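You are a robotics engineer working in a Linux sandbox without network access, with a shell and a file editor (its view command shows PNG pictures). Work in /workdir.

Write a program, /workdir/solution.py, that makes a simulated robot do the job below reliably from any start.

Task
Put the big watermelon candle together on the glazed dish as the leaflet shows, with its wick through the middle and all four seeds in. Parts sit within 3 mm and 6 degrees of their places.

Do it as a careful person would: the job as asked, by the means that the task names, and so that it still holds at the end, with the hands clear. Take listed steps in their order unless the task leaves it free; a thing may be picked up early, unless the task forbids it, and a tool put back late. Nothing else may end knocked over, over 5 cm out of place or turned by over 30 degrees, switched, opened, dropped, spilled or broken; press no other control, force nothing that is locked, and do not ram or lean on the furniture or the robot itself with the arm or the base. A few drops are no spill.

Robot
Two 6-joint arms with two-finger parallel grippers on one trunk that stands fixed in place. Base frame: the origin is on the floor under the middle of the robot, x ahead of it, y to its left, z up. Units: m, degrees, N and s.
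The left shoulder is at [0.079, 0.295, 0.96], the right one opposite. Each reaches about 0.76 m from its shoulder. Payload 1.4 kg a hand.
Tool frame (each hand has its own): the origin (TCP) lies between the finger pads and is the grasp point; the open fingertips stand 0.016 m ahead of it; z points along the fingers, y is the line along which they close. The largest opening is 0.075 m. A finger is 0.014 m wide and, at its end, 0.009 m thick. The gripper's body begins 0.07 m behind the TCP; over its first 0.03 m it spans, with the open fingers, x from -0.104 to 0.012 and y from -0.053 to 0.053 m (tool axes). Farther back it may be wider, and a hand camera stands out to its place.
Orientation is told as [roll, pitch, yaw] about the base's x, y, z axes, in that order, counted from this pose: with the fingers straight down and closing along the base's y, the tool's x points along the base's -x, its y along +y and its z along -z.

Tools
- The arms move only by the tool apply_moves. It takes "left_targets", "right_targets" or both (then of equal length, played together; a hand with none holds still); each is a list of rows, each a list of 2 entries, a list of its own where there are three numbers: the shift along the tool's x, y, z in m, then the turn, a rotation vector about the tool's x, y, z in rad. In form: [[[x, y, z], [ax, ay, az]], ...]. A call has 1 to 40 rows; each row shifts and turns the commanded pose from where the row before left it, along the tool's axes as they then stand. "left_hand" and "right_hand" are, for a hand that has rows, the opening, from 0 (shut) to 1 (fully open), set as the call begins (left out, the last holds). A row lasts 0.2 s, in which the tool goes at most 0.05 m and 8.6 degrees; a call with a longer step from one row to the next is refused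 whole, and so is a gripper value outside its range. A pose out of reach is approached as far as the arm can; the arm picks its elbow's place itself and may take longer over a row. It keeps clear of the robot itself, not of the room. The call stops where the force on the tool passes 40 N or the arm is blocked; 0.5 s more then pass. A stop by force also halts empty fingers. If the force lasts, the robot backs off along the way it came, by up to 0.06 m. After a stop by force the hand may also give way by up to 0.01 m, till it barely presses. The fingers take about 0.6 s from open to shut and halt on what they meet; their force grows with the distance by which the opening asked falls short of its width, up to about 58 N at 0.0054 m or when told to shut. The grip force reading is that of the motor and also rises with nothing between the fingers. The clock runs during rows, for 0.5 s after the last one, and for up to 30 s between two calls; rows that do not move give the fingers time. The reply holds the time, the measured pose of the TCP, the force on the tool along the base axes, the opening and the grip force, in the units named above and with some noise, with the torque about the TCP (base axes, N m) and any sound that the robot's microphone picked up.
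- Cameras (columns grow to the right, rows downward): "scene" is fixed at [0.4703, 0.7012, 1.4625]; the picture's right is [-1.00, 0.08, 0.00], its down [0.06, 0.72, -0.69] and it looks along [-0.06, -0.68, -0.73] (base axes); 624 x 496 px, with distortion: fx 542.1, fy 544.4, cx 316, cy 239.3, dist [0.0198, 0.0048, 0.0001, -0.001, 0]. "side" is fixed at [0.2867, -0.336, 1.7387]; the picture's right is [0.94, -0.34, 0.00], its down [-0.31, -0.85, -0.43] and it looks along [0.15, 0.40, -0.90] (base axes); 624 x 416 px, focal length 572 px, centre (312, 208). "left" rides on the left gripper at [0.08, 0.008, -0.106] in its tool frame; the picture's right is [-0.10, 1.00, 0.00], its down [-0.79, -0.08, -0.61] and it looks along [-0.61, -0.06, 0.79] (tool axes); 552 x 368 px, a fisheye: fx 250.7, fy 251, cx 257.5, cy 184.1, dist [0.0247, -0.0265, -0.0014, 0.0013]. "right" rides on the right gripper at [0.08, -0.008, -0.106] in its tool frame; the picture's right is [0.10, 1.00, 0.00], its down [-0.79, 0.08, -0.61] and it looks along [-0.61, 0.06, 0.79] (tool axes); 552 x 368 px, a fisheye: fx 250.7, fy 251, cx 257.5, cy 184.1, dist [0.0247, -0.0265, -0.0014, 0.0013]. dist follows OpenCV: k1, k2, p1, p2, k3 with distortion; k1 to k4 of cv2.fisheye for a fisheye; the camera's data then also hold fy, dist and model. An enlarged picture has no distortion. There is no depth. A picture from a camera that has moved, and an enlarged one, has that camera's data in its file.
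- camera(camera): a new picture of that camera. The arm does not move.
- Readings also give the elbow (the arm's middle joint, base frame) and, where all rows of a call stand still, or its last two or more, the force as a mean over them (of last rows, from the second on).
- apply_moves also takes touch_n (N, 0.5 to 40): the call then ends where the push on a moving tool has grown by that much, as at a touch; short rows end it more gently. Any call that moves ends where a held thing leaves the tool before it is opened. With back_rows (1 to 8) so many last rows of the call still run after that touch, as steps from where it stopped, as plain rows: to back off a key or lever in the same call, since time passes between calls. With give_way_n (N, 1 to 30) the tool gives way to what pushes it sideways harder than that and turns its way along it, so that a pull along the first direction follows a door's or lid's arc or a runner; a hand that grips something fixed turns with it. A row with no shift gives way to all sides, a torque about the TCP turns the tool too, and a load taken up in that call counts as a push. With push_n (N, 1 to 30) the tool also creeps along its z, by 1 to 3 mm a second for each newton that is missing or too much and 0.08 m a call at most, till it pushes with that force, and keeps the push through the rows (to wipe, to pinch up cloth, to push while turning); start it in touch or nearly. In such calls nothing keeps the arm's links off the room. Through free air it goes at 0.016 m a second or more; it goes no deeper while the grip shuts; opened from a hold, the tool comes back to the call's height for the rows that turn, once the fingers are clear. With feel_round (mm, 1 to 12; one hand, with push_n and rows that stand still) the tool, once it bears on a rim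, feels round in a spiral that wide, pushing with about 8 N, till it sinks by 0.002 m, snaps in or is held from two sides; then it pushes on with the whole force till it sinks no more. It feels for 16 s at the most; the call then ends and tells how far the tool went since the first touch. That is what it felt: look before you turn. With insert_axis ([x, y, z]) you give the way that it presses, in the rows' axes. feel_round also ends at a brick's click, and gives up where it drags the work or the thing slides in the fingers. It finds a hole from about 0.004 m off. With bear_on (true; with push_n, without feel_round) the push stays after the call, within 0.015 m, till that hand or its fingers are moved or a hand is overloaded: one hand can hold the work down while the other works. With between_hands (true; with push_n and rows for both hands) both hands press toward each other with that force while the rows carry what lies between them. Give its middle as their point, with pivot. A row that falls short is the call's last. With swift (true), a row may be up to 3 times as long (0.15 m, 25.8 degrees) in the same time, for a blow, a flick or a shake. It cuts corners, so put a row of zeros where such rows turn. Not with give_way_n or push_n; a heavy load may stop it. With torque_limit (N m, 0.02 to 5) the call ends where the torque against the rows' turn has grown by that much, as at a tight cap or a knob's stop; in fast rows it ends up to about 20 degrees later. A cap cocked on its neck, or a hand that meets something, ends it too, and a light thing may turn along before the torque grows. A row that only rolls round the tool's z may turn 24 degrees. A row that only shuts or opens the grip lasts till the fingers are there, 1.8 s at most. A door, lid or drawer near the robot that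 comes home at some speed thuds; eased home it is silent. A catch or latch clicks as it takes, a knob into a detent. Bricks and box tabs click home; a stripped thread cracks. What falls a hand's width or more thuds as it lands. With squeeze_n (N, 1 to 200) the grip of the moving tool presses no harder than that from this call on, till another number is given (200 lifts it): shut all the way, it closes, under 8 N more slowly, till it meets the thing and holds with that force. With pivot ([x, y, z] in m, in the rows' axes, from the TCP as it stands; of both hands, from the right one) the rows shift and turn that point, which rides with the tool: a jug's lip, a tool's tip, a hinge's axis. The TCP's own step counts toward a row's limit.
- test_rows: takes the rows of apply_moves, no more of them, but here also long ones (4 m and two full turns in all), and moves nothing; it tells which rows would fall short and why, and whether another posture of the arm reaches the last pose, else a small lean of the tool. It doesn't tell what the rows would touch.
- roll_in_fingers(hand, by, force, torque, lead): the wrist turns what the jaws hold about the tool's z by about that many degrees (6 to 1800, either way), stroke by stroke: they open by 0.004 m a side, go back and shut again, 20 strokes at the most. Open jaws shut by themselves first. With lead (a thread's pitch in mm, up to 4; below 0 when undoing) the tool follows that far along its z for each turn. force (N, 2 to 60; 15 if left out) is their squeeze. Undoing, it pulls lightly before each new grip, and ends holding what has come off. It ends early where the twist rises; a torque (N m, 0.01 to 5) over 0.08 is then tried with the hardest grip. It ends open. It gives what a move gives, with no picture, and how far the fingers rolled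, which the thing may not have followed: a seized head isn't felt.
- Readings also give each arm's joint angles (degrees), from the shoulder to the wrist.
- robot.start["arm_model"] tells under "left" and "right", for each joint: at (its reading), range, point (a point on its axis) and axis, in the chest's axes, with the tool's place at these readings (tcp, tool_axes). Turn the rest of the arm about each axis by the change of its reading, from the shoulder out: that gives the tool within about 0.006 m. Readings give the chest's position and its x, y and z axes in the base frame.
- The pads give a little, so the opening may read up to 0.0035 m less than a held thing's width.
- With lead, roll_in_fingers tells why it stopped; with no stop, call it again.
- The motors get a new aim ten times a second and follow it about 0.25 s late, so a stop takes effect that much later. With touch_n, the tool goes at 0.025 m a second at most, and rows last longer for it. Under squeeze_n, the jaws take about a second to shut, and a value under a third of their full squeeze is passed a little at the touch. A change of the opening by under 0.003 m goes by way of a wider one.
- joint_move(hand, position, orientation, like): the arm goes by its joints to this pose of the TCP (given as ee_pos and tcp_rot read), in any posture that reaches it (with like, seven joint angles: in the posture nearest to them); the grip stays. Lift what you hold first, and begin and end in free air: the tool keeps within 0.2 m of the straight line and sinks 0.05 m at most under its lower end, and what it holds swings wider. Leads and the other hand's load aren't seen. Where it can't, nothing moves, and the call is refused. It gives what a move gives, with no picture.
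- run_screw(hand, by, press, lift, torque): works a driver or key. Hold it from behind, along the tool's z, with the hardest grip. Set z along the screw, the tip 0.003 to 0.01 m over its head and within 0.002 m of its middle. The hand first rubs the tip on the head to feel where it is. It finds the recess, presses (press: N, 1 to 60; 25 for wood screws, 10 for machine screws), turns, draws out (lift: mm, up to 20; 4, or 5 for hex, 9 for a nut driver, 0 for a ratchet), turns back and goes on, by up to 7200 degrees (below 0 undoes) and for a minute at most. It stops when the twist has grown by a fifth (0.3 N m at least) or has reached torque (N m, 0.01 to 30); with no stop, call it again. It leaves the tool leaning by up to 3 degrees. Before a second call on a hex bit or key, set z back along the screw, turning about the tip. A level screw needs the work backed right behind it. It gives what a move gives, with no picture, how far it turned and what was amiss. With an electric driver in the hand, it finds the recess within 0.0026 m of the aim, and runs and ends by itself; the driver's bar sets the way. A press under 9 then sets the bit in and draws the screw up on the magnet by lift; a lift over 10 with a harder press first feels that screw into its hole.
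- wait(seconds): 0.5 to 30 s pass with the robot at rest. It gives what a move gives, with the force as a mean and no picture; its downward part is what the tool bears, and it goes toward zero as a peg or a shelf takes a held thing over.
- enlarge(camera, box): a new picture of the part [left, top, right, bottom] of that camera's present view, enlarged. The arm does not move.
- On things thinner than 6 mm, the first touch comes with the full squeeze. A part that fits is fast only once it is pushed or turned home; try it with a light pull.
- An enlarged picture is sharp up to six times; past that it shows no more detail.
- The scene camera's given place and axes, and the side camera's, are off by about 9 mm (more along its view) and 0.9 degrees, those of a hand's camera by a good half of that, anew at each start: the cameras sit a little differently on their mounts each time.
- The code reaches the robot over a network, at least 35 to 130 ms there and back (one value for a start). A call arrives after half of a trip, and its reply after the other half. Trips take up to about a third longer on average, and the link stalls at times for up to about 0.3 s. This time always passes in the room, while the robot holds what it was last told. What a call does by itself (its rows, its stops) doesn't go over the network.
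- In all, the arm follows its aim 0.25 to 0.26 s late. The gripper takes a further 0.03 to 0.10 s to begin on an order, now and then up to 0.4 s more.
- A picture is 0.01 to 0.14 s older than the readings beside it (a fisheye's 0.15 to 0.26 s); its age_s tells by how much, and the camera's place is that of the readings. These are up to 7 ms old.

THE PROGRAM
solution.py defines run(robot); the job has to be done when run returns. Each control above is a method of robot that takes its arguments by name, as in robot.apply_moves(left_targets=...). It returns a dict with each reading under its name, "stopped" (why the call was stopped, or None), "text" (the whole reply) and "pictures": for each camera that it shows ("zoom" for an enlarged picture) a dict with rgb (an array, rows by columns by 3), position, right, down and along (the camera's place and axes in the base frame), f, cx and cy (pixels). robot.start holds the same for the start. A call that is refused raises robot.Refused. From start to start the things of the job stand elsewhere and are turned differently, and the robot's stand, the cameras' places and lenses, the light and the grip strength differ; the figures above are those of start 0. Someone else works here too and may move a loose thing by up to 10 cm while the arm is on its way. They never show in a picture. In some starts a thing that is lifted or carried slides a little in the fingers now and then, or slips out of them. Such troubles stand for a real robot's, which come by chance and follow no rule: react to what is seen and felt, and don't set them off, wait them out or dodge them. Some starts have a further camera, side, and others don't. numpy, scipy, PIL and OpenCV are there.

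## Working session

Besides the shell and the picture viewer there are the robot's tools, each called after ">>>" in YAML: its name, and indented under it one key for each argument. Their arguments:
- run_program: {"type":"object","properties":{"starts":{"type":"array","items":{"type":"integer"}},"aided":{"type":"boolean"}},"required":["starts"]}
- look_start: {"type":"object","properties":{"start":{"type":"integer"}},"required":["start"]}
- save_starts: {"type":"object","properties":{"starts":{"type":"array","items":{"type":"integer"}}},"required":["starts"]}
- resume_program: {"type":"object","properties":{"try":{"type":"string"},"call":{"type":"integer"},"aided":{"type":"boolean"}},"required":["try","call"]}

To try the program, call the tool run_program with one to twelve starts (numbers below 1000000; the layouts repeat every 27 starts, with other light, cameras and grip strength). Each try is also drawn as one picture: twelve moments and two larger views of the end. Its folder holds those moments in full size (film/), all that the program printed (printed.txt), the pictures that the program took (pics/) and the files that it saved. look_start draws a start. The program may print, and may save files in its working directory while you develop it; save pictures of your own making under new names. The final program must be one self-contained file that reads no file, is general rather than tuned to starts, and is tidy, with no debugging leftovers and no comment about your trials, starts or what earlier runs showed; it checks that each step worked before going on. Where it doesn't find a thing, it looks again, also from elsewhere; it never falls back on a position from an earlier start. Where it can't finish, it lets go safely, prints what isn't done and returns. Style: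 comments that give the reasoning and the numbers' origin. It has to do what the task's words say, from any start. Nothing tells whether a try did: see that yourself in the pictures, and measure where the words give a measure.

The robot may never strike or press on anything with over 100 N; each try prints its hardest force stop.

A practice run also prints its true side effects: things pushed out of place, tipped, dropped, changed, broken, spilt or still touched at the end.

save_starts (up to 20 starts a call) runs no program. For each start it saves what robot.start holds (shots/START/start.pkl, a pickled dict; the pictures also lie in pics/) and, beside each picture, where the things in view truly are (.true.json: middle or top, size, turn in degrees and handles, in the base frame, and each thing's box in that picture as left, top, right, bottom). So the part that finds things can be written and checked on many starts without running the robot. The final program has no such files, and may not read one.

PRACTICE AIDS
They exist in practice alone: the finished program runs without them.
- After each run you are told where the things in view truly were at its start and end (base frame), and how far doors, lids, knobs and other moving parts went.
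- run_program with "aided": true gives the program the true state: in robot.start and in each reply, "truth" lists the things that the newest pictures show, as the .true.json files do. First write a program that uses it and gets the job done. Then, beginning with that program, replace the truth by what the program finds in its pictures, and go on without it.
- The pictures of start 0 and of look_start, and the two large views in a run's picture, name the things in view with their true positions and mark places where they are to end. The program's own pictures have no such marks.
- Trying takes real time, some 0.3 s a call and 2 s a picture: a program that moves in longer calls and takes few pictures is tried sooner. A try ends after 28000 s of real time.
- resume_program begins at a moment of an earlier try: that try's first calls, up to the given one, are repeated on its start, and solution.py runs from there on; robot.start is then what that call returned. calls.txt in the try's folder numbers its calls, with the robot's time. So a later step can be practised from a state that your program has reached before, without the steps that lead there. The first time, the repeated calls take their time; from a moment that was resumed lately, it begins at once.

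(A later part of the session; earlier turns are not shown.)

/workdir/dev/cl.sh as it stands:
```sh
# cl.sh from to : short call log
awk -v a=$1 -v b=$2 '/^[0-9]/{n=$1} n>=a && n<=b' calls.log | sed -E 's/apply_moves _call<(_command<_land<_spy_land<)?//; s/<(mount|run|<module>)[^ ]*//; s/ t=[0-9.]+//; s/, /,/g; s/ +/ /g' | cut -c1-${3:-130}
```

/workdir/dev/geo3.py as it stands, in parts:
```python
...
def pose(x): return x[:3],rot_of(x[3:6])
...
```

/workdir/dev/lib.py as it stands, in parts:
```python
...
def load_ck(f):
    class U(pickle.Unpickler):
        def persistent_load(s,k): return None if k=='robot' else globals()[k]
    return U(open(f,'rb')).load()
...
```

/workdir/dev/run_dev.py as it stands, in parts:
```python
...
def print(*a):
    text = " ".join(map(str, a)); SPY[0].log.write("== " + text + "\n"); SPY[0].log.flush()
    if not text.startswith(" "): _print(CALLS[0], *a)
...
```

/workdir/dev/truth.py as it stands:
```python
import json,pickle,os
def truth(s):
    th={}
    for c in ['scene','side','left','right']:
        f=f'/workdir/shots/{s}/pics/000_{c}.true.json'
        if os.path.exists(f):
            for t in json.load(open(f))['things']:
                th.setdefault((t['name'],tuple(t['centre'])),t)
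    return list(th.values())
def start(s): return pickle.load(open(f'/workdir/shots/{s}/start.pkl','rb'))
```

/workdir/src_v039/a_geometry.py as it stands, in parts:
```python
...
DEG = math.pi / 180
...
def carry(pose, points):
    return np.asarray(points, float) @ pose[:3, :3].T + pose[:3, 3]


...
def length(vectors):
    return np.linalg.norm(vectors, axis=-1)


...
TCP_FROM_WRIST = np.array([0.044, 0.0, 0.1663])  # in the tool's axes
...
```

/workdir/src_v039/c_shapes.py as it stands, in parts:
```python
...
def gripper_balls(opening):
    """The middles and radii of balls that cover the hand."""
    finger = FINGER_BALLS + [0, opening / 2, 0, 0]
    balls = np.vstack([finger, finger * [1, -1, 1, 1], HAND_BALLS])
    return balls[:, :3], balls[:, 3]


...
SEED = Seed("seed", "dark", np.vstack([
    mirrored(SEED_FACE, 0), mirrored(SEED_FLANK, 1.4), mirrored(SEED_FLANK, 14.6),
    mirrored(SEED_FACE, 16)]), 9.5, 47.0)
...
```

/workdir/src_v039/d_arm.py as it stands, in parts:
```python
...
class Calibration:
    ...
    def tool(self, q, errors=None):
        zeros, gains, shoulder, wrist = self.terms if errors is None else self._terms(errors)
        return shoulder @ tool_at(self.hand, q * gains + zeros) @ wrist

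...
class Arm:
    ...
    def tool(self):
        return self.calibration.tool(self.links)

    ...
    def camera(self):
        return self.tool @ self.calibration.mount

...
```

```bash
cd /workdir/runs/039_start539; sh ../../dev/cl.sh 325 362 200
```

```text
325 step<settle left n=16 p=[0.3421,-0.0205,0.7636] F=[1.2,-1.1,-1.1] w=0.032 g=0.1 
 turn 0.0 2.8 0.0 -2.3 -0.7 0.7 miss -0.02 0.16 0.06 -0.20 -0.12 -0.18 mm [-0.3 -0.3 -1.4]
326 enlarge zoom<_close_in<take<move_one<_spy_move<advance 
327 open_to<take<move_one<_spy_move<advance left n=3 p=[0.3423,-0.0204,0.7636] F=[0.8,-1.5,0.5] w=0.007 g=40.6 
328 step<rise left n=13 p=[0.3431,-0.021,0.7855] F=[1.3,-1.3,-1.0] w=0.007 g=41.4 
 turn 0.0 -2.7 0.0 2.3 0.0 -0.4 miss -0.02 -0.26 -0.03 -0.19 0.03 -0.03 mm [ 1.1 -1.4 1.8]
329 enlarge zoom<take<move_one<_spy_move<advance<_spy_advance 
330 glide<_travel left n=7 p=[0.3429,-0.0211,0.7996] F=[-0.7,0.5,-1.3] w=0.007 g=40.8 
 turn 0.0 -1.4 -1.1 2.4 0.0 0.0 miss -0.04 0.15 -0.05 0.01 0.00 0.20 mm [-0.5 -0.1 -0.9]
331 glide<_travel left n=15 p=[0.4869,0.1001,0.8452] F=[4.5,-2.8,-0.6] w=0.007 g=40.5 
 turn 25.1 14.0 -37.6 23.9 0.9 21.6 miss 0.22 0.18 0.56 0.08 0.08 -0.16 mm [-1.7 3.2 -3.5]
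332 glide<_travel left n=11 p=[0.4517,0.1141,0.8471] F=[1.6,-0.6,-0.3] w=0.007 g=40.5 
 turn -0.3 -14.1 25.5 -12.2 -0.1 0.3 miss 0.07 0.15 -0.01 0.14 -0.03 0.31 mm [-0.7 0.6 -1. ]
333 enlarge zoom<_line_up<put<move_one<_spy_move<advance 
334 step<settle left n=14 p=[0.4552,0.1116,0.8443] F=[-0.3,0.0,0.1] w=0.007 g=41.1 
 turn 0.0 1.3 -1.1 0.0 0.0 0.7 miss -0.05 -0.23 -0.17 -0.03 0.05 0.14 mm [ 1.2 -0.9 2.3]
335 step<settle left n=12 p=[0.4514,0.1142,0.8394] F=[-2.5,1.5,-1.4] w=0.007 g=41.1 
 turn 0.0 0.7 0.7 0.0 0.0 -0.7 miss 0.01 0.12 0.49 0.09 0.00 -0.20 mm [-2.7 1.5 -2.6]
336 step<settle left n=12 p=[0.4533,0.1134,0.8404] F=[0.7,0.6,0.3] w=0.007 g=40.8 
 turn 0.0 0.0 0.7 0.0 0.0 0.7 miss 0.04 0.01 0.18 -0.12 0.03 0.09 mm [-0.2 0.5 -0.8]
337 step<settle left n=15 p=[0.4536,0.1137,0.8406] F=[-0.4,-0.6,-0.5] w=0.007 g=41.1 
 turn 0.0 0.7 0.0 0.0 -0.7 -1.6 miss 0.05 0.24 -0.09 0.10 0.08 0.13 mm [-0.2 0.6 -1.3]
338 step<settle left n=12 p=[0.4538,0.1129,0.8423] F=[2.1,-1.4,-0.1] w=0.007 g=41.2 
 turn 0.0 0.7 0.0 0.0 0.0 0.7 miss -0.01 -0.05 0.02 -0.06 -0.02 0.03 mm [ 0.1 -0.2 0.2]
339 sink<_swing_in left n=11 p=[0.4509,0.1129,0.8346] F=[1.1,0.1,0.3] w=0.007 g=40.7 
 turn 0.0 1.3 0.0 0.0 0.0 0.0 miss -0.16 -0.23 0.05 0.03 -0.01 0.07 mm [-0.4 -1.2 1.5]
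340 sink<_swing_in left n=8 p=[0.4505,0.1129,0.8331] F=[-0.3,0.1,-0.2] w=0.007 g=40.8 
 turn 0.0 0.7 0.0 0.0 0.0 0.0 miss -0.04 -0.52 0.04 -0.05 0.03 -0.03 mm [ 0.9 -0.7 3.5]
== short 2.0 [-2. -0.4 2. 0.7 1.7 -0.5]
341 open_to<withdraw<let_go<put<move_one left n=3 p=[0.4505,0.113,0.8331] F=[-0.6,0.6,-1.6] w=0.016 g=0.0 
342 step<rise left n=13 p=[0.4509,0.1137,0.8557] F=[-0.8,-0.4,-1.0] w=0.016 g=0.2 
 turn 0.0 -2.8 0.0 1.6 0.0 -0.3 miss 0.08 -0.12 -0.15 -0.00 -0.02 -0.13 mm [1.1 0.1 1.4]
343 enlarge zoom<check_seats<move_one<_spy_move<advance<_spy_advance 
== seed None
344 open_to<views<check_seats<move_one<_spy_move left n=3 p=[0.451,0.1136,0.8556] F=[-1.4,0.2,-0.7] w=0.075 g=0.1 
345 glide<_travel left n=7 p=[0.4514,0.1144,0.8695] F=[3.1,-1.1,1.4] w=0.075 g=0.0 
 turn -0.0 -0.5 -2.5 3.0 0.1 0.0 miss 0.12 0.09 0.10 -0.11 -0.06 -0.03 mm [ 0.2 0.8 -1.1]
346 glide<_travel left n=16 p=[0.4474,0.1196,0.9191] F=[0.4,-0.7,-1.3] w=0.075 g=0.0 
 turn -3.9 -7.5 1.8 6.0 0.4 -48.6 miss -0.01 -0.26 0.50 -0.03 0.15 0.16 mm [-1.5 1.2 -0.1]
347 camera look<look<check_seats<move_one<_spy_move<advance 
348 enlarge zoom<check_seats<move_one<_spy_move<advance<_spy_advance 
== seed ('0.83',array([-0.4, 0.2,-0. ,-0. ,-0. , 0.3]))
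== move seed
349 joint_move take_aim<take<move_one<_spy_move<advance<_spy_advance 
350 open_to<take<move_one<_spy_move<advance left n=3 p=[0.4474,0.1196,0.9192] F=[0.6,-0.1,0.5] w=0.0379 g=0.1 
351 glide<_travel left n=19 p=[0.6371,0.0913,0.7986] F=[-2.1,0.4,-1.0] w=0.0379 g=0.1 
 turn 11.9 23.3 -8.3 -51.9 -10.1 47.7 miss 0.16 -0.43 0.67 -0.04 -0.14 -0.16 mm [-1.3 2. 0.4]
352 glide<_travel left n=7 p=[0.6378,0.0891,0.7838] F=[-6.8,0.9,0.1] w=0.0379 g=0.0 
 turn -0.2 1.8 0.2 -2.2 0.1 0.2 miss -0.03 -0.43 0.82 -0.65 0.10 0.30 mm [-0.5 -0.1 0.6]
353 camera look<look<_close_in<take<move_one<_spy_move 
354 enlarge zoom<_close_in<take<move_one<_spy_move<advance 
355 step<settle left n=19 p=[0.6343,0.0904,0.7648] F=[-0.4,0.2,0.1] w=0.0379 g=0.1 
 turn 0.0 0.0 4.7 -5.9 0.7 0.7 miss -0.00 0.31 -0.39 0.50 -0.12 0.03 mm [-0.9 -0.1 -1.8]
356 step<settle left n=12 p=[0.6369,0.0903,0.7681] F=[-1.9,1.3,0.1] w=0.0379 g=0.1 
 turn 0.0 0.0 0.7 0.0 0.0 -0.7 miss 0.07 -0.04 -0.21 0.04 -0.06 0.06 mm [1.2 0.1 1.7]
357 step<settle left n=12 p=[0.6355,0.0918,0.767] F=[-0.7,0.2,-0.3] w=0.0379 g=0.1 
 turn 0.0 0.0 0.0 0.7 0.7 0.0 miss 0.01 0.00 -0.04 -0.08 0.15 0.00 mm [0.7 0.3 0.3]
358 enlarge zoom<_close_in<take<move_one<_spy_move<advance 
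359 open_to<take<move_one<_spy_move<advance left n=3 p=[0.6358,0.092,0.7673] F=[-0.9,0.2,-0.2] w=0.0001 g=40.9 
== the fingers shut to 0.1 mm on the seed
360 joint_move take_aim<recover<advance<_spy_advance<build 
361 open_to<withdraw<recover<advance<_spy_advance left n=3 p=[0.6358,0.0917,0.7671] F=[-0.3,0.1,0.6] w=0.0103 g=0.0 
362 step<rise left n=12 p=[0.6322,0.0937,0.7792] F=[-0.5,-0.1,-0.1] w=0.0103 g=0.1 
 turn 0.0 -2.1 0.0 2.0 0.0 -0.2 miss 0.05 0.44 -0.08 0.74 0.00 -0.17 mm [-3.2 1.7 -5.5]
```

```bash
cd /workdir; cat > /tmp/t2.py <<'EOF'
import sys; sys.path.insert(0,'/workdir/dev')
exec(open('/workdir/dev/lib.py').read())
job,_,T=load_ck('runs/040_start539/ck_0348.pkl')
L=pickle.load(open('runs/040_start539/lands.pkl','rb'))
arm=[a for a in job.arms if a.hand=='left'][0]
for p in job.room.parts: print(p.shape.name,p.pose[:3,3]*1000,p.base and p.base.shape.name,p.lost)
mid,rad=gripper_balls(0.038)
seed=[p for p in job.room.parts if p.shape is SEED and p.base]
for l in L:
    if l['call'] in (351,352):
        print(l['call'],l['start']/DEG,l['end']/DEG,l['leads']/DEG)
        for s in np.linspace(0,1,11):
            q=l['start']+s*(l['end']-l['start']); tool=arm.calibration.tool(q)
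            P=carry(tool,mid)
            out=[]
            for sd in seed:
                d=length(P[:,None]-sd.solid).min(1)-rad; i=d.argmin(); out.append(f"{d.min()*1000:.0f}({i-len(mid)})")
            print(f"{s:.1f}",tool[:3,3]*1000,'cam',carry(tool,[.087,.008,-.118])*1000,out, 'wrist',carry(tool,-TCP_FROM_WRIST)*1000)
EOF
python3 /tmp/t2.py
```

```text
dish [418.77 137.41 739.  ] None False
rind [419.98 136.91 748.5 ] dish False
heart [420.26 139.63 761.84] pith False
pith [420.64 138.24 755.27] rind False
seed [430.65 154.19 808.81] heart False
seed [409.56 125.74 808.76] heart False
seed [627.52  98.62 730.  ] None False
seed [434.3  128.8  808.92] heart False
wick [419.55 139.35 761.23] pith False
351 [-29.72  40.27  63.79  74.02  -0.53 -56.67] [-23.34  69.78  42.06  33.58  19.25  32.77] [[ 0.61  1.54  0.81  1.34  0.96  1.01]
 [-0.52 -2.01 -1.32 -1.28 -1.14 -1.  ]]
0.0 [435.37 129.02 916.47] cam [ 443.48  215.94 1034.52] ['78(-62)', '76(-61)', '77(-63)'] wrist [ 435.57   84.9  1082.74]
0.1 [453.87 126.32 904.12] cam [ 439.52  213.03 1021.73] ['65(-59)', '63(-59)', '62(-59)'] wrist [ 450.33   82.37 1070.39]
0.2 [472.13 123.21 891.31] cam [ 435.52  207.04 1006.15] ['58(-59)', '58(-59)', '47(-59)'] wrist [ 464.71   80.38 1057.75]
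0.3 [490.34 119.74 878.11] cam [432.32 198.01 987.96] ['61(-59)', '64(-59)', '44(-59)'] wrist [ 478.67   78.95 1044.82]
0.4 [508.66 115.99 864.67] cam [430.74 186.08 967.48] ['74(-59)', '80(-45)', '55(-59)'] wrist [ 492.17   78.07 1031.65]
0.5 [527.26 112.07 851.14] cam [431.5  171.53 945.21] ['91(-4)', '96(-35)', '73(-45)'] wrist [ 505.16   77.74 1018.24]
0.6 [546.23 108.13 837.72] cam [435.23 154.76 921.75] ['67(-4)', '71(-4)', '68(-4)'] wrist [ 517.61   77.96 1004.64]
0.7 [565.64 104.36 824.66] cam [442.4  136.27 897.79] ['47(-4)', '48(-4)', '43(-4)'] wrist [529.48  78.72 990.87]
0.8 [585.49 100.95 812.18] cam [453.3  116.68 874.13] ['40(-4)', '37(-4)', '24(-4)'] wrist [540.71  80.02 976.95]
0.9 [605.7   98.14 800.55] cam [468.02  96.67 851.55] ['50(-4)', '43(-4)', '25(-4)'] wrist [551.29  81.84 962.92]
1.0 [626.15  96.16 789.99] cam [486.43  76.97 830.83] ['72(-4)', '65(-4)', '45(-4)'] wrist [561.16  84.17 948.81]
352 [-23.19  70.04  41.33  33.55  18.98  32.51] [-23.39  68.86  47.4   29.19  19.28  32.81] [[ 0.58  1.5   0.85  1.34  1.01  1.04]
 [-0.53 -2.02 -1.23 -1.28 -1.12 -0.98]]
0.0 [628.8   96.14 791.55] cam [488.79  77.62 831.66] ['72(-4)', '67(-4)', '46(-4)'] wrist [562.86  85.07 950.05]
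0.1 [628.15  96.27 789.88] cam [488.16  77.69 830.07] ['72(-4)', '66(-4)', '46(-4)'] wrist [562.3   85.12 948.41]
0.2 [627.47  96.42 788.21] cam [487.51  77.76 828.47] ['71(-4)', '65(-4)', '45(-4)'] wrist [561.72  85.17 946.78]
0.3 [626.78  96.57 786.55] cam [486.85  77.85 826.88] ['71(-4)', '65(-4)', '45(-4)'] wrist [561.12  85.23 945.15]
0.4 [626.06  96.73 784.89] cam [486.17  77.94 825.29] ['70(-4)', '64(-4)', '44(-4)'] wrist [560.51  85.3  943.52]
0.5 [625.34  96.9  783.23] cam [485.47  78.04 823.71] ['70(-4)', '63(-4)', '43(-4)'] wrist [559.88  85.37 941.89]
0.6 [624.59  97.07 781.58] cam [484.75  78.15 822.13] ['69(-4)', '63(-4)', '43(-4)'] wrist [559.23  85.45 940.27]
0.7 [623.83  97.26 779.92] cam [484.02  78.27 820.55] ['69(-4)', '62(-4)', '42(-4)'] wrist [558.56  85.55 938.65]
0.8 [623.05  97.45 778.28] cam [483.27  78.39 818.97] ['69(-4)', '62(-4)', '42(-4)'] wrist [557.88  85.64 937.04]
0.9 [622.25  97.65 776.63] cam [482.51  78.52 817.4 ] ['68(-4)', '61(-4)', '41(-4)'] wrist [557.17  85.75 935.42]
1.0 [621.44  97.86 774.99] cam [481.72  78.66 815.83] ['68(-4)', '60(-4)', '41(-4)'] wrist [556.46  85.87 933.81]
```

```bash
cd /workdir; ls runs/040_start539/pics | sort -n | head -8; cat > solution.py <<'EOF'
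def run(robot):
    for t in robot.start.get("truth") or []:
        if "seed" in t["name"] or "heart" in t["name"]: print("start", t["name"], t["centre"], t.get("tilt"), t.get("yaw"))
    for t in robot.camera(camera="scene").get("truth") or []:
        if "seed" in t["name"] or "heart" in t["name"]: print("now", t["name"], t["centre"], t.get("tilt"), t.get("yaw"))
EOF
```

```text
397_zoom.json
397_zoom.png
402_left.json
402_left.png
403_zoom.json
403_zoom.png
412_left.json
412_left.png
```

>>> resume_program:
  try: "039_start539"
  call: 348
  aided: true

```text
start 539: the program ran to its end; ended at 857 s after 1 calls; force stops 0; side effects: none; picture: runs/041_start539/film.png
truly, at the start (base frame, m): wax rind shell middle [0.483, 0.289, 0.761], turned -74.0 degrees; wax pith shell middle [0.373, 0.406, 0.763], turned -163.0 degrees; short wick middle [0.612, 0.096, 0.773], turned 124.0 degrees; wax melon heart middle [0.581, -0.069, 0.766], turned -114.0 degrees; wax seed middle [0.644, 0.09, 0.738], turned 86.0 degrees; wax seed middle [0.459, 0.007, 0.747], turned 94.0 degrees; wax seed middle [0.479, -0.126, 0.747], turned -84.0 degrees; wax seed middle [0.521, -0.196, 0.747], turned 102.0 degrees; glazed candle dish middle [0.435, 0.13, 0.749], turned -90.0 degrees; melon board middle [0.485, 0.13, 0.737], turned -90.0 degrees
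truly, at the end (base frame, m): wax rind shell middle [0.435, 0.13, 0.771], turned -1.0 degrees; wax pith shell middle [0.436, 0.131, 0.78], turned -162.0 degrees; short wick middle [0.436, 0.132, 0.796], turned 128.0 degrees; wax melon heart middle [0.437, 0.132, 0.789], turned -80.0 degrees; wax seed middle [0.644, 0.09, 0.738], turned 86.0 degrees; wax seed middle [0.447, 0.147, 0.817], turned 53.0 degrees; wax seed middle [0.451, 0.123, 0.819], turned -16.0 degrees; wax seed middle [0.426, 0.117, 0.817], turned -125.0 degrees; glazed candle dish middle [0.435, 0.13, 0.749], turned -90.0 degrees; melon board middle [0.485, 0.13, 0.737], turned -90.0 degrees; melon leaflet middle [0.77, 0.13, 0.863], turned -90.0 degrees
start wax melon heart [0.437, 0.132, 0.789] 0 -80.0
start wax seed [0.644, 0.09, 0.738] 0 86.0
start wax seed [0.447, 0.147, 0.817] 0 53.0
start wax seed [0.451, 0.123, 0.819] 46 -16.0
start wax seed [0.426, 0.117, 0.817] 0 -125.0
now wax melon heart [0.437, 0.132, 0.789] 0 -80.0
now wax seed [0.644, 0.09, 0.738] 0 86.0
now wax seed [0.447, 0.147, 0.817] 0 53.0
now wax seed [0.451, 0.123, 0.819] 46 -16.0
now wax seed [0.426, 0.117, 0.817] 0 -125.0
```

```bash
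cd /workdir; cat src/h_eyes.py
```

```text
# ---------------------------------------------------------------------------------------------
# Measuring with the hands' cameras
# ---------------------------------------------------------------------------------------------

RECOGNISED = 0.68  # a support that a model seldom gets from anything but its part


def covariance_along(frame, spread):
    turn = np.kron(np.eye(2), frame[:3, :3])
    return turn @ np.diag(np.square(spread)) @ turn.T


class Eyes:
    def __init__(self, room):
        self.room = room

    # Calibration

    def find_mount(self, arm):
        """The open fingers show how the camera sits on the hand."""
        tips = np.vstack([FINGER_LINE * [1, side, 1] + [0, side * MAX_OPENING / 2, 0]
                          for side in (1, -1)])[[1, 4, 7, 9, 12, 15]]
        picture = arm.zoom(carry(arm.tool, tips), 8 * MM, masked=False)
        picture.pose = arm.calibration.mount
        fit = Fit([picture], finger_edges, np.eye(4), spread_of(4, 4, 0.4), 12 * MM)
        if fit.support > 0.6:
            arm.calibration.mount = inverse(fit.pose) @ arm.calibration.mount
        return fit.support > 0.6

    def find_grey(self, arm, picture):
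        """Takes the board's colour as the measure for this camera's colours."""
        pixels = picture.pixels(level_grid((-0.12, 0.12), (-0.3, 0.3), 0, 0.01) + self.room.board)
        grey = np.median(sample(picture.colours, pixels[picture.sees(pixels)]), 0)
        arm.grey, picture.colours = arm.grey * grey, picture.colours / grey.astype(np.float32)

    def take_bearings(self, arm, picture, links):
        """Finds the camera from the landmarks in a wide picture, and calibrates the arm by it."""
        room, calibration = self.room, arm.calibration
        picture.pose = calibration.tool(links) @ calibration.mount
        doubt = calibration.doubt(links)
        # The landmarks are moved in place of the camera, in a frame that has it at its origin.
        frame = shift(*picture.eye)
        landmarks = [(room.dish.pose, DISH.edges), (shift(*room.board), board_edges)]

        def edges(eye):
            return [edge.moved(inverse(frame) @ pose) for pose, edges_of in landmarks
                    for edge in edges_of(carry(inverse(pose) @ frame, eye))]

        guesses = [frame]
        if not calibration.sights:
            # Readings may be off by 6 degrees. Start from the likeliest pose that brings the dish
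            # to where it is seen, and from others along the three ways that then stay most open.
            dish = spot_dish(picture)
            if dish is None:
                return False
            known, seen = room.dish.middle - picture.eye, unit(dish - picture.eye)
            across = np.linalg.svd(seen[None])[2][1:]
            slopes = np.hstack([across, np.cross(known, across)])
            gain = doubt @ slopes.T @ np.linalg.inv(slopes @ doubt @ slopes.T + np.eye(2) * 1e-5)
            likeliest = -gain @ across @ known
            variances, ways = np.linalg.eigh((doubt - gain @ slopes @ doubt)[3:, 3:])
            guesses = [nudged(frame, likeliest)] + [
                nudged(frame, likeliest + side * np.append(np.cross(known, turn), turn))
                for turn in (ways * np.sqrt(variances)).T for side in (1.4, -1.4)]
        # Three standard deviations of the camera's turn, at the usual 0.3 m, and some more.
        reach = min(0.03, 0.9 * math.sqrt(np.trace(doubt[3:, 3:])) + 3 * MM)
        view = picture.without([part.solid for part in room.parts if part is not room.dish])
        fit = max((Fit([view], edges, guess, doubt, reach) for guess in guesses), key=support_of)
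        if fit.seen < 40 or fit.support < (0.6 if calibration.sights else 0.7):
            return False
        picture.pose = frame @ inverse(fit.pose) @ picture.pose
        calibration.add(links, picture.pose, fit.information)
        return True

    def follow_dish(self, picture):
        """If a wide picture shows that the dish has been pushed, puts it there on the map."""
        dish = self.room.dish
        if unit(picture.eye - dish.middle)[2] < 0.65:  # a flatter view can err by a centimetre
            return
        fit = self.fit(dish, picture, self.at_rest(dish, 3), 5 * MM)
        place = spot_dish(picture) if fit.seen >= 50 and fit.support < 0.5 else None
        if place is not None:
            guess = shift(*place[:2], BOARD_TOP)
            fit = self.fit(dish, picture, self.at_rest(dish, 8), 15 * MM, guess)
        moved = length(gap(dish.pose, fit.pose)[:2]) > 3.5 * MM  # less may be the camera's error
        if moved and fit.seen >= 50 and fit.support > 0.75:
            self.room.move(dish, shift(*fit.pose[:2, 3], BOARD_TOP))

    def find_leaflet(self, pictures):
        """Where its foot runs decides how near to it a part can be taken."""
        room = self.room
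        nearest = sorted(pictures, key=lambda picture: length(picture.eye - room.leaflet[:3, 3]))
        fit = Fit([self.unhidden(picture, room.dish) for picture in nearest[:8]], leaflet_edges,
                  room.leaflet, np.array([12 * MM] + [1e-5] * 4 + [2 * DEG]), 22 * MM)
        # If it is not made out, it is taken to be as near as it may be.
        room.leaflet = fit.pose if fit.support > 0.5 else shift(x=-0.02) @ room.leaflet

    # Parts

    def unhidden(self, picture, part):
        """The picture without the things that may stand in front of this part."""
        dish, solids = self.room.dish, []
        if part.pose[2, 3] < BOARD_TOP:
            solids = self.room.board_before(part.middle, picture.eye)
        for other in self.room.parts:
            if other is part or other.lost or part.is_in(other):
                continue
            if (other is dish or part.shape is WICK) and other.is_under(part):
                continue
            solid = other.solid
            if other.base is not None:  # only what stands out of its base
                solid[:, 2] = np.maximum(solid[:, 2], other.base.top)
            nearer = length(other.middle - picture.eye) < length(part.middle - picture.eye)
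            if (part is dish or solid[:, 2].min() > part.middle[2]
                    or nearer and other.top > part.pose[2, 3] + 8 * MM):
                solids.append(solid)
        return picture.without(solids)

    def share_in_view(self, part, camera):
        """About how much of a part's height a camera sees over the board's edge."""
        solid, eye = part.solid, camera[:3, 3]
        depth = np.maximum(0, BOARD_TOP - solid[:, 2:])
        crossing = solid + (eye - solid) * depth / (eye[2] - solid[:, 2:])
        return 1 - np.mean((depth[:, 0] > 1 * MM) & (self.room.level_at(crossing) == BOARD_TOP))

    def fit(self, part, picture, spread, reach, guess=None):
        """Fits a part to a picture, starting from where it is believed to be."""
        shape, guess = part.shape, part.pose if guess is None else guess
        cover = -math.inf  # the height up to which it is sunk in something
        bowls = []
        if shape is WICK:
            cover = max([other.top for other in self.room.round_about(part, HEART)], default=cover)
            bowls = self.room.round_about(part, PITH)
        elif part.base is not None:
            cover = part.base.top
        elif shape is SEED and guess[2, 3] > BOARD_TOP + 0.04:  # it has stuck in a pocket
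            cover = max([other.top for other in self.room.round_about(part, HEART)], default=cover)
        elif shape is SEED and is_upright(guess) and self.room.off_rack(guess[:3, 3]) < 0:
            cover = BOARD_TOP + RACK_SOLID[:, 2].max()

        def in_sight(points):
            free = points[:, 2] > cover + 1.5 * MM
            for bowl in bowls:  # what is down in it is seen only through its mouth
                depth, rays = np.maximum(0, bowl.top - points[:, 2:]), picture.eye - points
                crossing = points + rays * depth / rays[:, 2:]
                off_axis = length(crossing[:, :2] - bowl.pose[:2, 3])
                free &= (depth[:, 0] == 0) | (off_axis < PITH.hollow - 1.5 * MM)
            return free

        def edges(eye):
            found = shape.edges(eye) + (shape.pocket_edges() if part.pockets_known else [])
            found = [edge.only(in_sight(carry(guess, edge.points))) for edge in found]
            return [edge for edge in found if len(edge.points)]

        return Fit([self.unhidden(picture, part)], edges, guess, spread, reach)

    def fit_again(self, part, picture, spread, reach):
        """The same with further tries from nearby, in case it catches on a shadow's edge."""
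        fit = self.fit(part, picture, spread, reach)
        for x, y in ((0, 0), (1, 0), (0, 1), (-1, 0), (0, -1)):
            if fit.support < 0.72:
                guess = shift(x * reach / 3, y * reach / 3) @ part.pose
                fit = max(fit, self.fit(part, picture, spread, reach / 2, guess), key=support_of)
        return fit

    @staticmethod
    def at_rest(part, across, turn=6.0):
        """How far a part that stands or lies may be from where it is believed to be."""
        upright = is_upright(part.pose)
        if upright and part.shape.is_round and not part.pockets_known:
            turn = 0.01  # nothing shows it
        return np.append(spread_of(across, 0.6, 0.5 if upright else 1.2)[:5], turn * DEG)

    def _guesses(self, part, eye):
        """The ways in which a spotted part may stand or lie; the usual ones come first."""
        shape, place = part.shape, part.middle
        if shape is WICK and not is_upright(part.pose):
            return [[part.pose @ shift(z=along * MM) for along in (0, -5, 5)]]
        # Near the board's edge it may be on the other level, along the same line of sight.
        level = place[2] = self.room.level_at(place)
        ray = eye - part.middle
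        other = place + ray * (TABLE_TOP + BOARD_TOP - 2 * level) / ray[2]
        places = [place] + [other] * int(self.room.can_stand_at(other, 6 * MM))
        turns = [spin("z", heading) for heading in HEADINGS[::2]]
        attitudes = [turns[:1 if shape.is_round else None]] + [
            [turn @ attitude for turn in turns] for attitude in shape.fallen]
        return [[standing_at(place, turn, shape) for place in places for turn in each]
                for each in attitudes]

    def _unlikely(self, part):
        """The support that a pose loses if it has no ground under it, or lies within the board."""
        foot = np.append(part.middle[:2], part.solid[:, 2].min())
        grounded = self.room.can_stand_at(foot, 3 * MM)
        # Only a seed is too small to lean on the board's edge.
        sunk = -self.room.off_board(part.solid).min() * (part.shape is SEED)
        return 0.1 * (not grounded) + 0.25 * ramp(sunk, 1.5 * MM, 4 * MM)

    def _best_guess(self, part, picture):
        for hole in self.room.board + RACK_HOLES:
            if part.shape is SEED and length((hole - part.middle)[:2]) < 0.011:
                # A wider search would catch on the dark hole's outline.
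                part.pose = shift(*hole) @ spin("z", math.pi)
                return self.fit_again(part, picture, self.at_rest(part, 1.5, 3), 2.5 * MM)
        fits = []
        for rank, guesses in enumerate(self._guesses(part, picture.eye)):
            for part.pose in guesses:
                fit = self.fit(part, picture, self.at_rest(part, 8, 15),
                               min(0.025, 3 * MM + 0.4 * part.shape.radius))
                part.pose = fit.pose
                fit.support *= fit.seen >= 30
                fit.support -= 0.04 * min(rank, 2) + self._unlikely(part)
                fits.append(fit)
            if max(map(support_of, fits)) > 0.85:
                break
        return max(fits, key=support_of)

    def recognise(self, part, picture, enough=RECOGNISED):
        """Measures how a spotted part stands or lies. Gives the support; 0 if it is not there."""
        shape, spotted = part.shape, part.pose
        part.pockets_known = False
        best = self._best_guess(part, picture)
        if 0.3 < best.support < 0.93:  # from a truer place, a guess that was lost may do better
            part.pose = best.pose
            best = max(best, self._best_guess(part, picture), key=support_of)
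        if shape is SEED and best.support < 0.8:  # it may be farther off than a fit reaches
            part.pose = shift(*self._darkest_near(part, spotted, picture)) @ spotted
            best = max(best, self._best_guess(part, picture), key=support_of)
        part.pose = best.pose
        found = best.support > enough and not any(
            other is not part and other.checked and not other.lost and other.shape is shape
            and length(other.middle - part.middle) < 6 * MM for other in self.room.parts)
        if found and shape is SEED:
            found = self._is_dark_all_over(part, self.unhidden(picture, part))
        if found and shape is SEED and not is_upright(part.pose) and part.pose[0, 2] > 0:
            # Its ends are alike, and a hand best stands it up by the one toward the robot.
            part.pose = part.pose @ shift(z=shape.height) @ spin("x", math.pi)
        if found and shape is HEART and is_upright(part.pose):
            self.find_pockets(part, picture)
        part.pose, part.checked = part.pose if found else spotted, found
        return found * best.support

    def _darkest_near(self, seed, pose, picture):
        """The level shift from a seed's pose to where the picture looks most like one."""
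        shifts = level_grid((-0.03, 0.03), (-0.03, 0.03), 0, 1 * MM)
        grid = shifts + carry(pose, SEED.middle)
        score = votes([self.unhidden(picture, seed)], MARKS[SEED][0], grid)
        return shifts.reshape(-1, 3)[(score - 10 * length(shifts)).argmax()]

    @staticmethod
    def _is_dark_all_over(seed, picture):
        """The rack's holes have much of a seed's outline, but only their middles are dark."""
        scale = picture.scale_at(seed.middle)
        inside, near, far = (picture.silhouette(seed.solid, margin * MM * scale) > picture.hidden
                             for margin in (0, 1.5, 4))
        light, around = picture.colours.max(-1), far & ~near
        return (inside.any() and around.any()
                and np.percentile(light[inside], 85) < 0.85 * np.percentile(light[around], 70))

    def find_pockets(self, heart, picture):
        """Turns the heart's pose so that its four pockets lie where the picture is darkest."""
        picture = self.unhidden(picture, heart)
        points = np.stack([circle(radius * MM, HEART.height) for radius in (17, 19, 21, 23)])
        pixels = picture.pixels(carry(heart.pose, points))
        red, seen = sample(picture.colours, pixels)[..., 0], picture.sees(pixels)
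        if seen.mean() > 0.5:
            waves = np.exp(4j * np.arctan2(points[..., 1], points[..., 0]))[seen]
            phase = np.angle(np.sum((red[seen].mean() - red[seen]) * waves))
            heart.pose = heart.pose @ spin("z", phase / 4)
            heart.pockets_known = True

    @staticmethod
    def is_askew(seed, picture):
        """Whether the fingers have turned a seed till one of its long flanks lies on a pad."""
        spread = covariance_along(seed.pose, spread_of(1, 0.5, 1) * [1, 0.4, 1, 0.5, 1, 1])
        poses = [seed.pose @ shift(*SEED.FLATS) @ spin("z", turn * DEG) @ shift(*-SEED.FLATS)
                 for turn in (0, 21.5, -21.5)]
        square, *turned = (Fit([picture], SEED.edges, pose, spread, 1.5 * MM).support
                           for pose in poses)
        return max(turned) > max(square, 0.72)

    @staticmethod
    def seed_shift(seed, picture):
        """How far a seed held by its flats is seen from where it is believed to be, or None.

        The fingers hide its sides, so only its ends are looked for, along its middle line. That
        gives the shift across the line of sight.
        """
        ray, across = unit(seed.middle - picture.eye), seed.pose[:3, 1]
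        way = unit(np.cross(across, ray))
        way *= -np.sign(way @ picture.pose[:3, 1])  # from its cap toward its foot
        line = carry(seed.pose, SEED.solid * [1, 0, 1]) - picture.eye
        line = line / (line @ ray)[:, None] * length(seed.middle - picture.eye)
        cap, foot = line[(line @ way).argmin()], line[(line @ way).argmax()]
        size = round(length(foot - cap) / (0.1 * MM))  # the line is sampled each 0.1 mm
        points = picture.eye + cap + np.outer(np.arange(-80, size + 95) / size, foot - cap)
        # The darkest of some parallel lines finds its thin tip.
        pixels = picture.pixels(points + np.outer(np.linspace(-0.8, 0.8, 5) * MM, across)[:, None])
        colours = sample(picture.colours, pixels) + 0.1
        light = np.log(colours.max(-1).min(0))
        coloured = ramp(colours.max(-1) / colours.min(-1), 1.5, 2.2)
        black = (tone(colours - 0.1, "dark") * (1 - coloured)).max(0)

        def mean(values, first, count):
            sums = np.cumsum(values)
            return (sums[first + count] - sums[first]) / count

        # It is glossy: seen from its tip, its foot mirrors the ground, so only the cap's end tells.
        # Seen from behind, the cap may mirror the lamp, but the rest is black, unlike the pocket.
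        caps = np.arange(10, 155)
        score = mean(light, caps - 8, 8) - mean(light, caps, 8)
        if ray @ seed.pose[:3, 0] > 0:
            score = (np.minimum(score, 0.5) + mean(black, caps + size - 25, 25)
                     - mean(black, caps + size, 15) + 2 * (mean(black, caps, size) - 0.8))
        shifts = (caps - 79.5) * 0.1 * MM
        best = (score - 0.2 * ramp(np.abs(shifts), 1.2 * MM, 2 * MM)).argmax()  # mostly it stays
        return shifts[best] * way if score[best] > 0.3 else None

    def seated_fit(self, part, picture):
        """Where a picture shows the part resting flat on its base, or None if it does not."""
        base, dish, seat = part.base, self.room.dish, inverse(part.base.pose) @ part.pose
        # The dish tells the camera's pose, so that all in the candle is measured against it.
        fit = self.fit(dish, picture, self.at_rest(dish, 2), 3 * MM)
        if fit.support > 0.55:
            picture.pose = dish.pose @ inverse(fit.pose) @ picture.pose
        flat = np.array([1, 1, 0.3, 0.3, 0.3, 1])
        if base is not dish:
            fit = self.fit(base, picture, self.at_rest(base, 2) * flat, 3 * MM)
            if fit.support > 0.55:
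                self.room.move(base, fit.pose)
        part.pose = base.pose @ seat
        fit = self.fit(part, picture, self.at_rest(part, 2, 4) * flat, 4 * MM)
        # The wick's place shows only by its disc, unless it stands in the heart's hole.
        enough = 75 if part.shape is WICK and not self.room.round_about(part, HEART) else 8
        return fit if fit.support > 0.65 and fit.seen >= enough else None

    def stuck_fit(self, seed, picture, upright):
        """Where to take a seed that has stuck aslant in its pocket, or None if it has not.

        Its foot jams at about 17 degrees, 2 mm over the pocket's floor. Some leaning pose fits
        most pictures a little better than the upright one, so only a close fit counts.
        """
        enough = max(0.88, upright.support + 0.15 if upright else 0)
        for lean in (17, -17):
            guess = seed.pose @ shift(z=6.5 * MM) @ spin("y", lean * DEG) @ shift(z=-4.5 * MM)
            fit = self.fit(seed, picture, spread_of(1, 0.6, 2.5), 2 * MM, guess)
            if fit.support > enough and fit.seen >= 20 and tilt_of(fit.pose) > 15 * DEG:
                cap = [0, 0, SEED.height - 4 * MM]
                fit.pose = shift(*carry(fit.pose, cap) - carry(seed.pose, cap)) @ seed.pose
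                return fit
        return None

    def is_gone(self, part, picture):
        """Whether a wide picture has a good view of a standing part's place, and shows it empty."""
        mark, place = MARKS[part.shape][0], part.pose[:3, 3]
        picture = self.unhidden(picture, part)
        half, ray = mark.beside[-1][1] * MM + 0.004, part.middle - picture.eye
        grid = level_grid((-half, half), (-half, half), mark.height * MM, half / 20) + place
        if (not is_upright(part.pose) or length(ray) > 0.33 or ray[2] > -0.7 * length(ray)
                or picture.sees(picture.pixels(grid)).mean() < 0.75):
            return False
        return votes([picture], mark, grid)[16:25, 16:25].max() < 0.1
```

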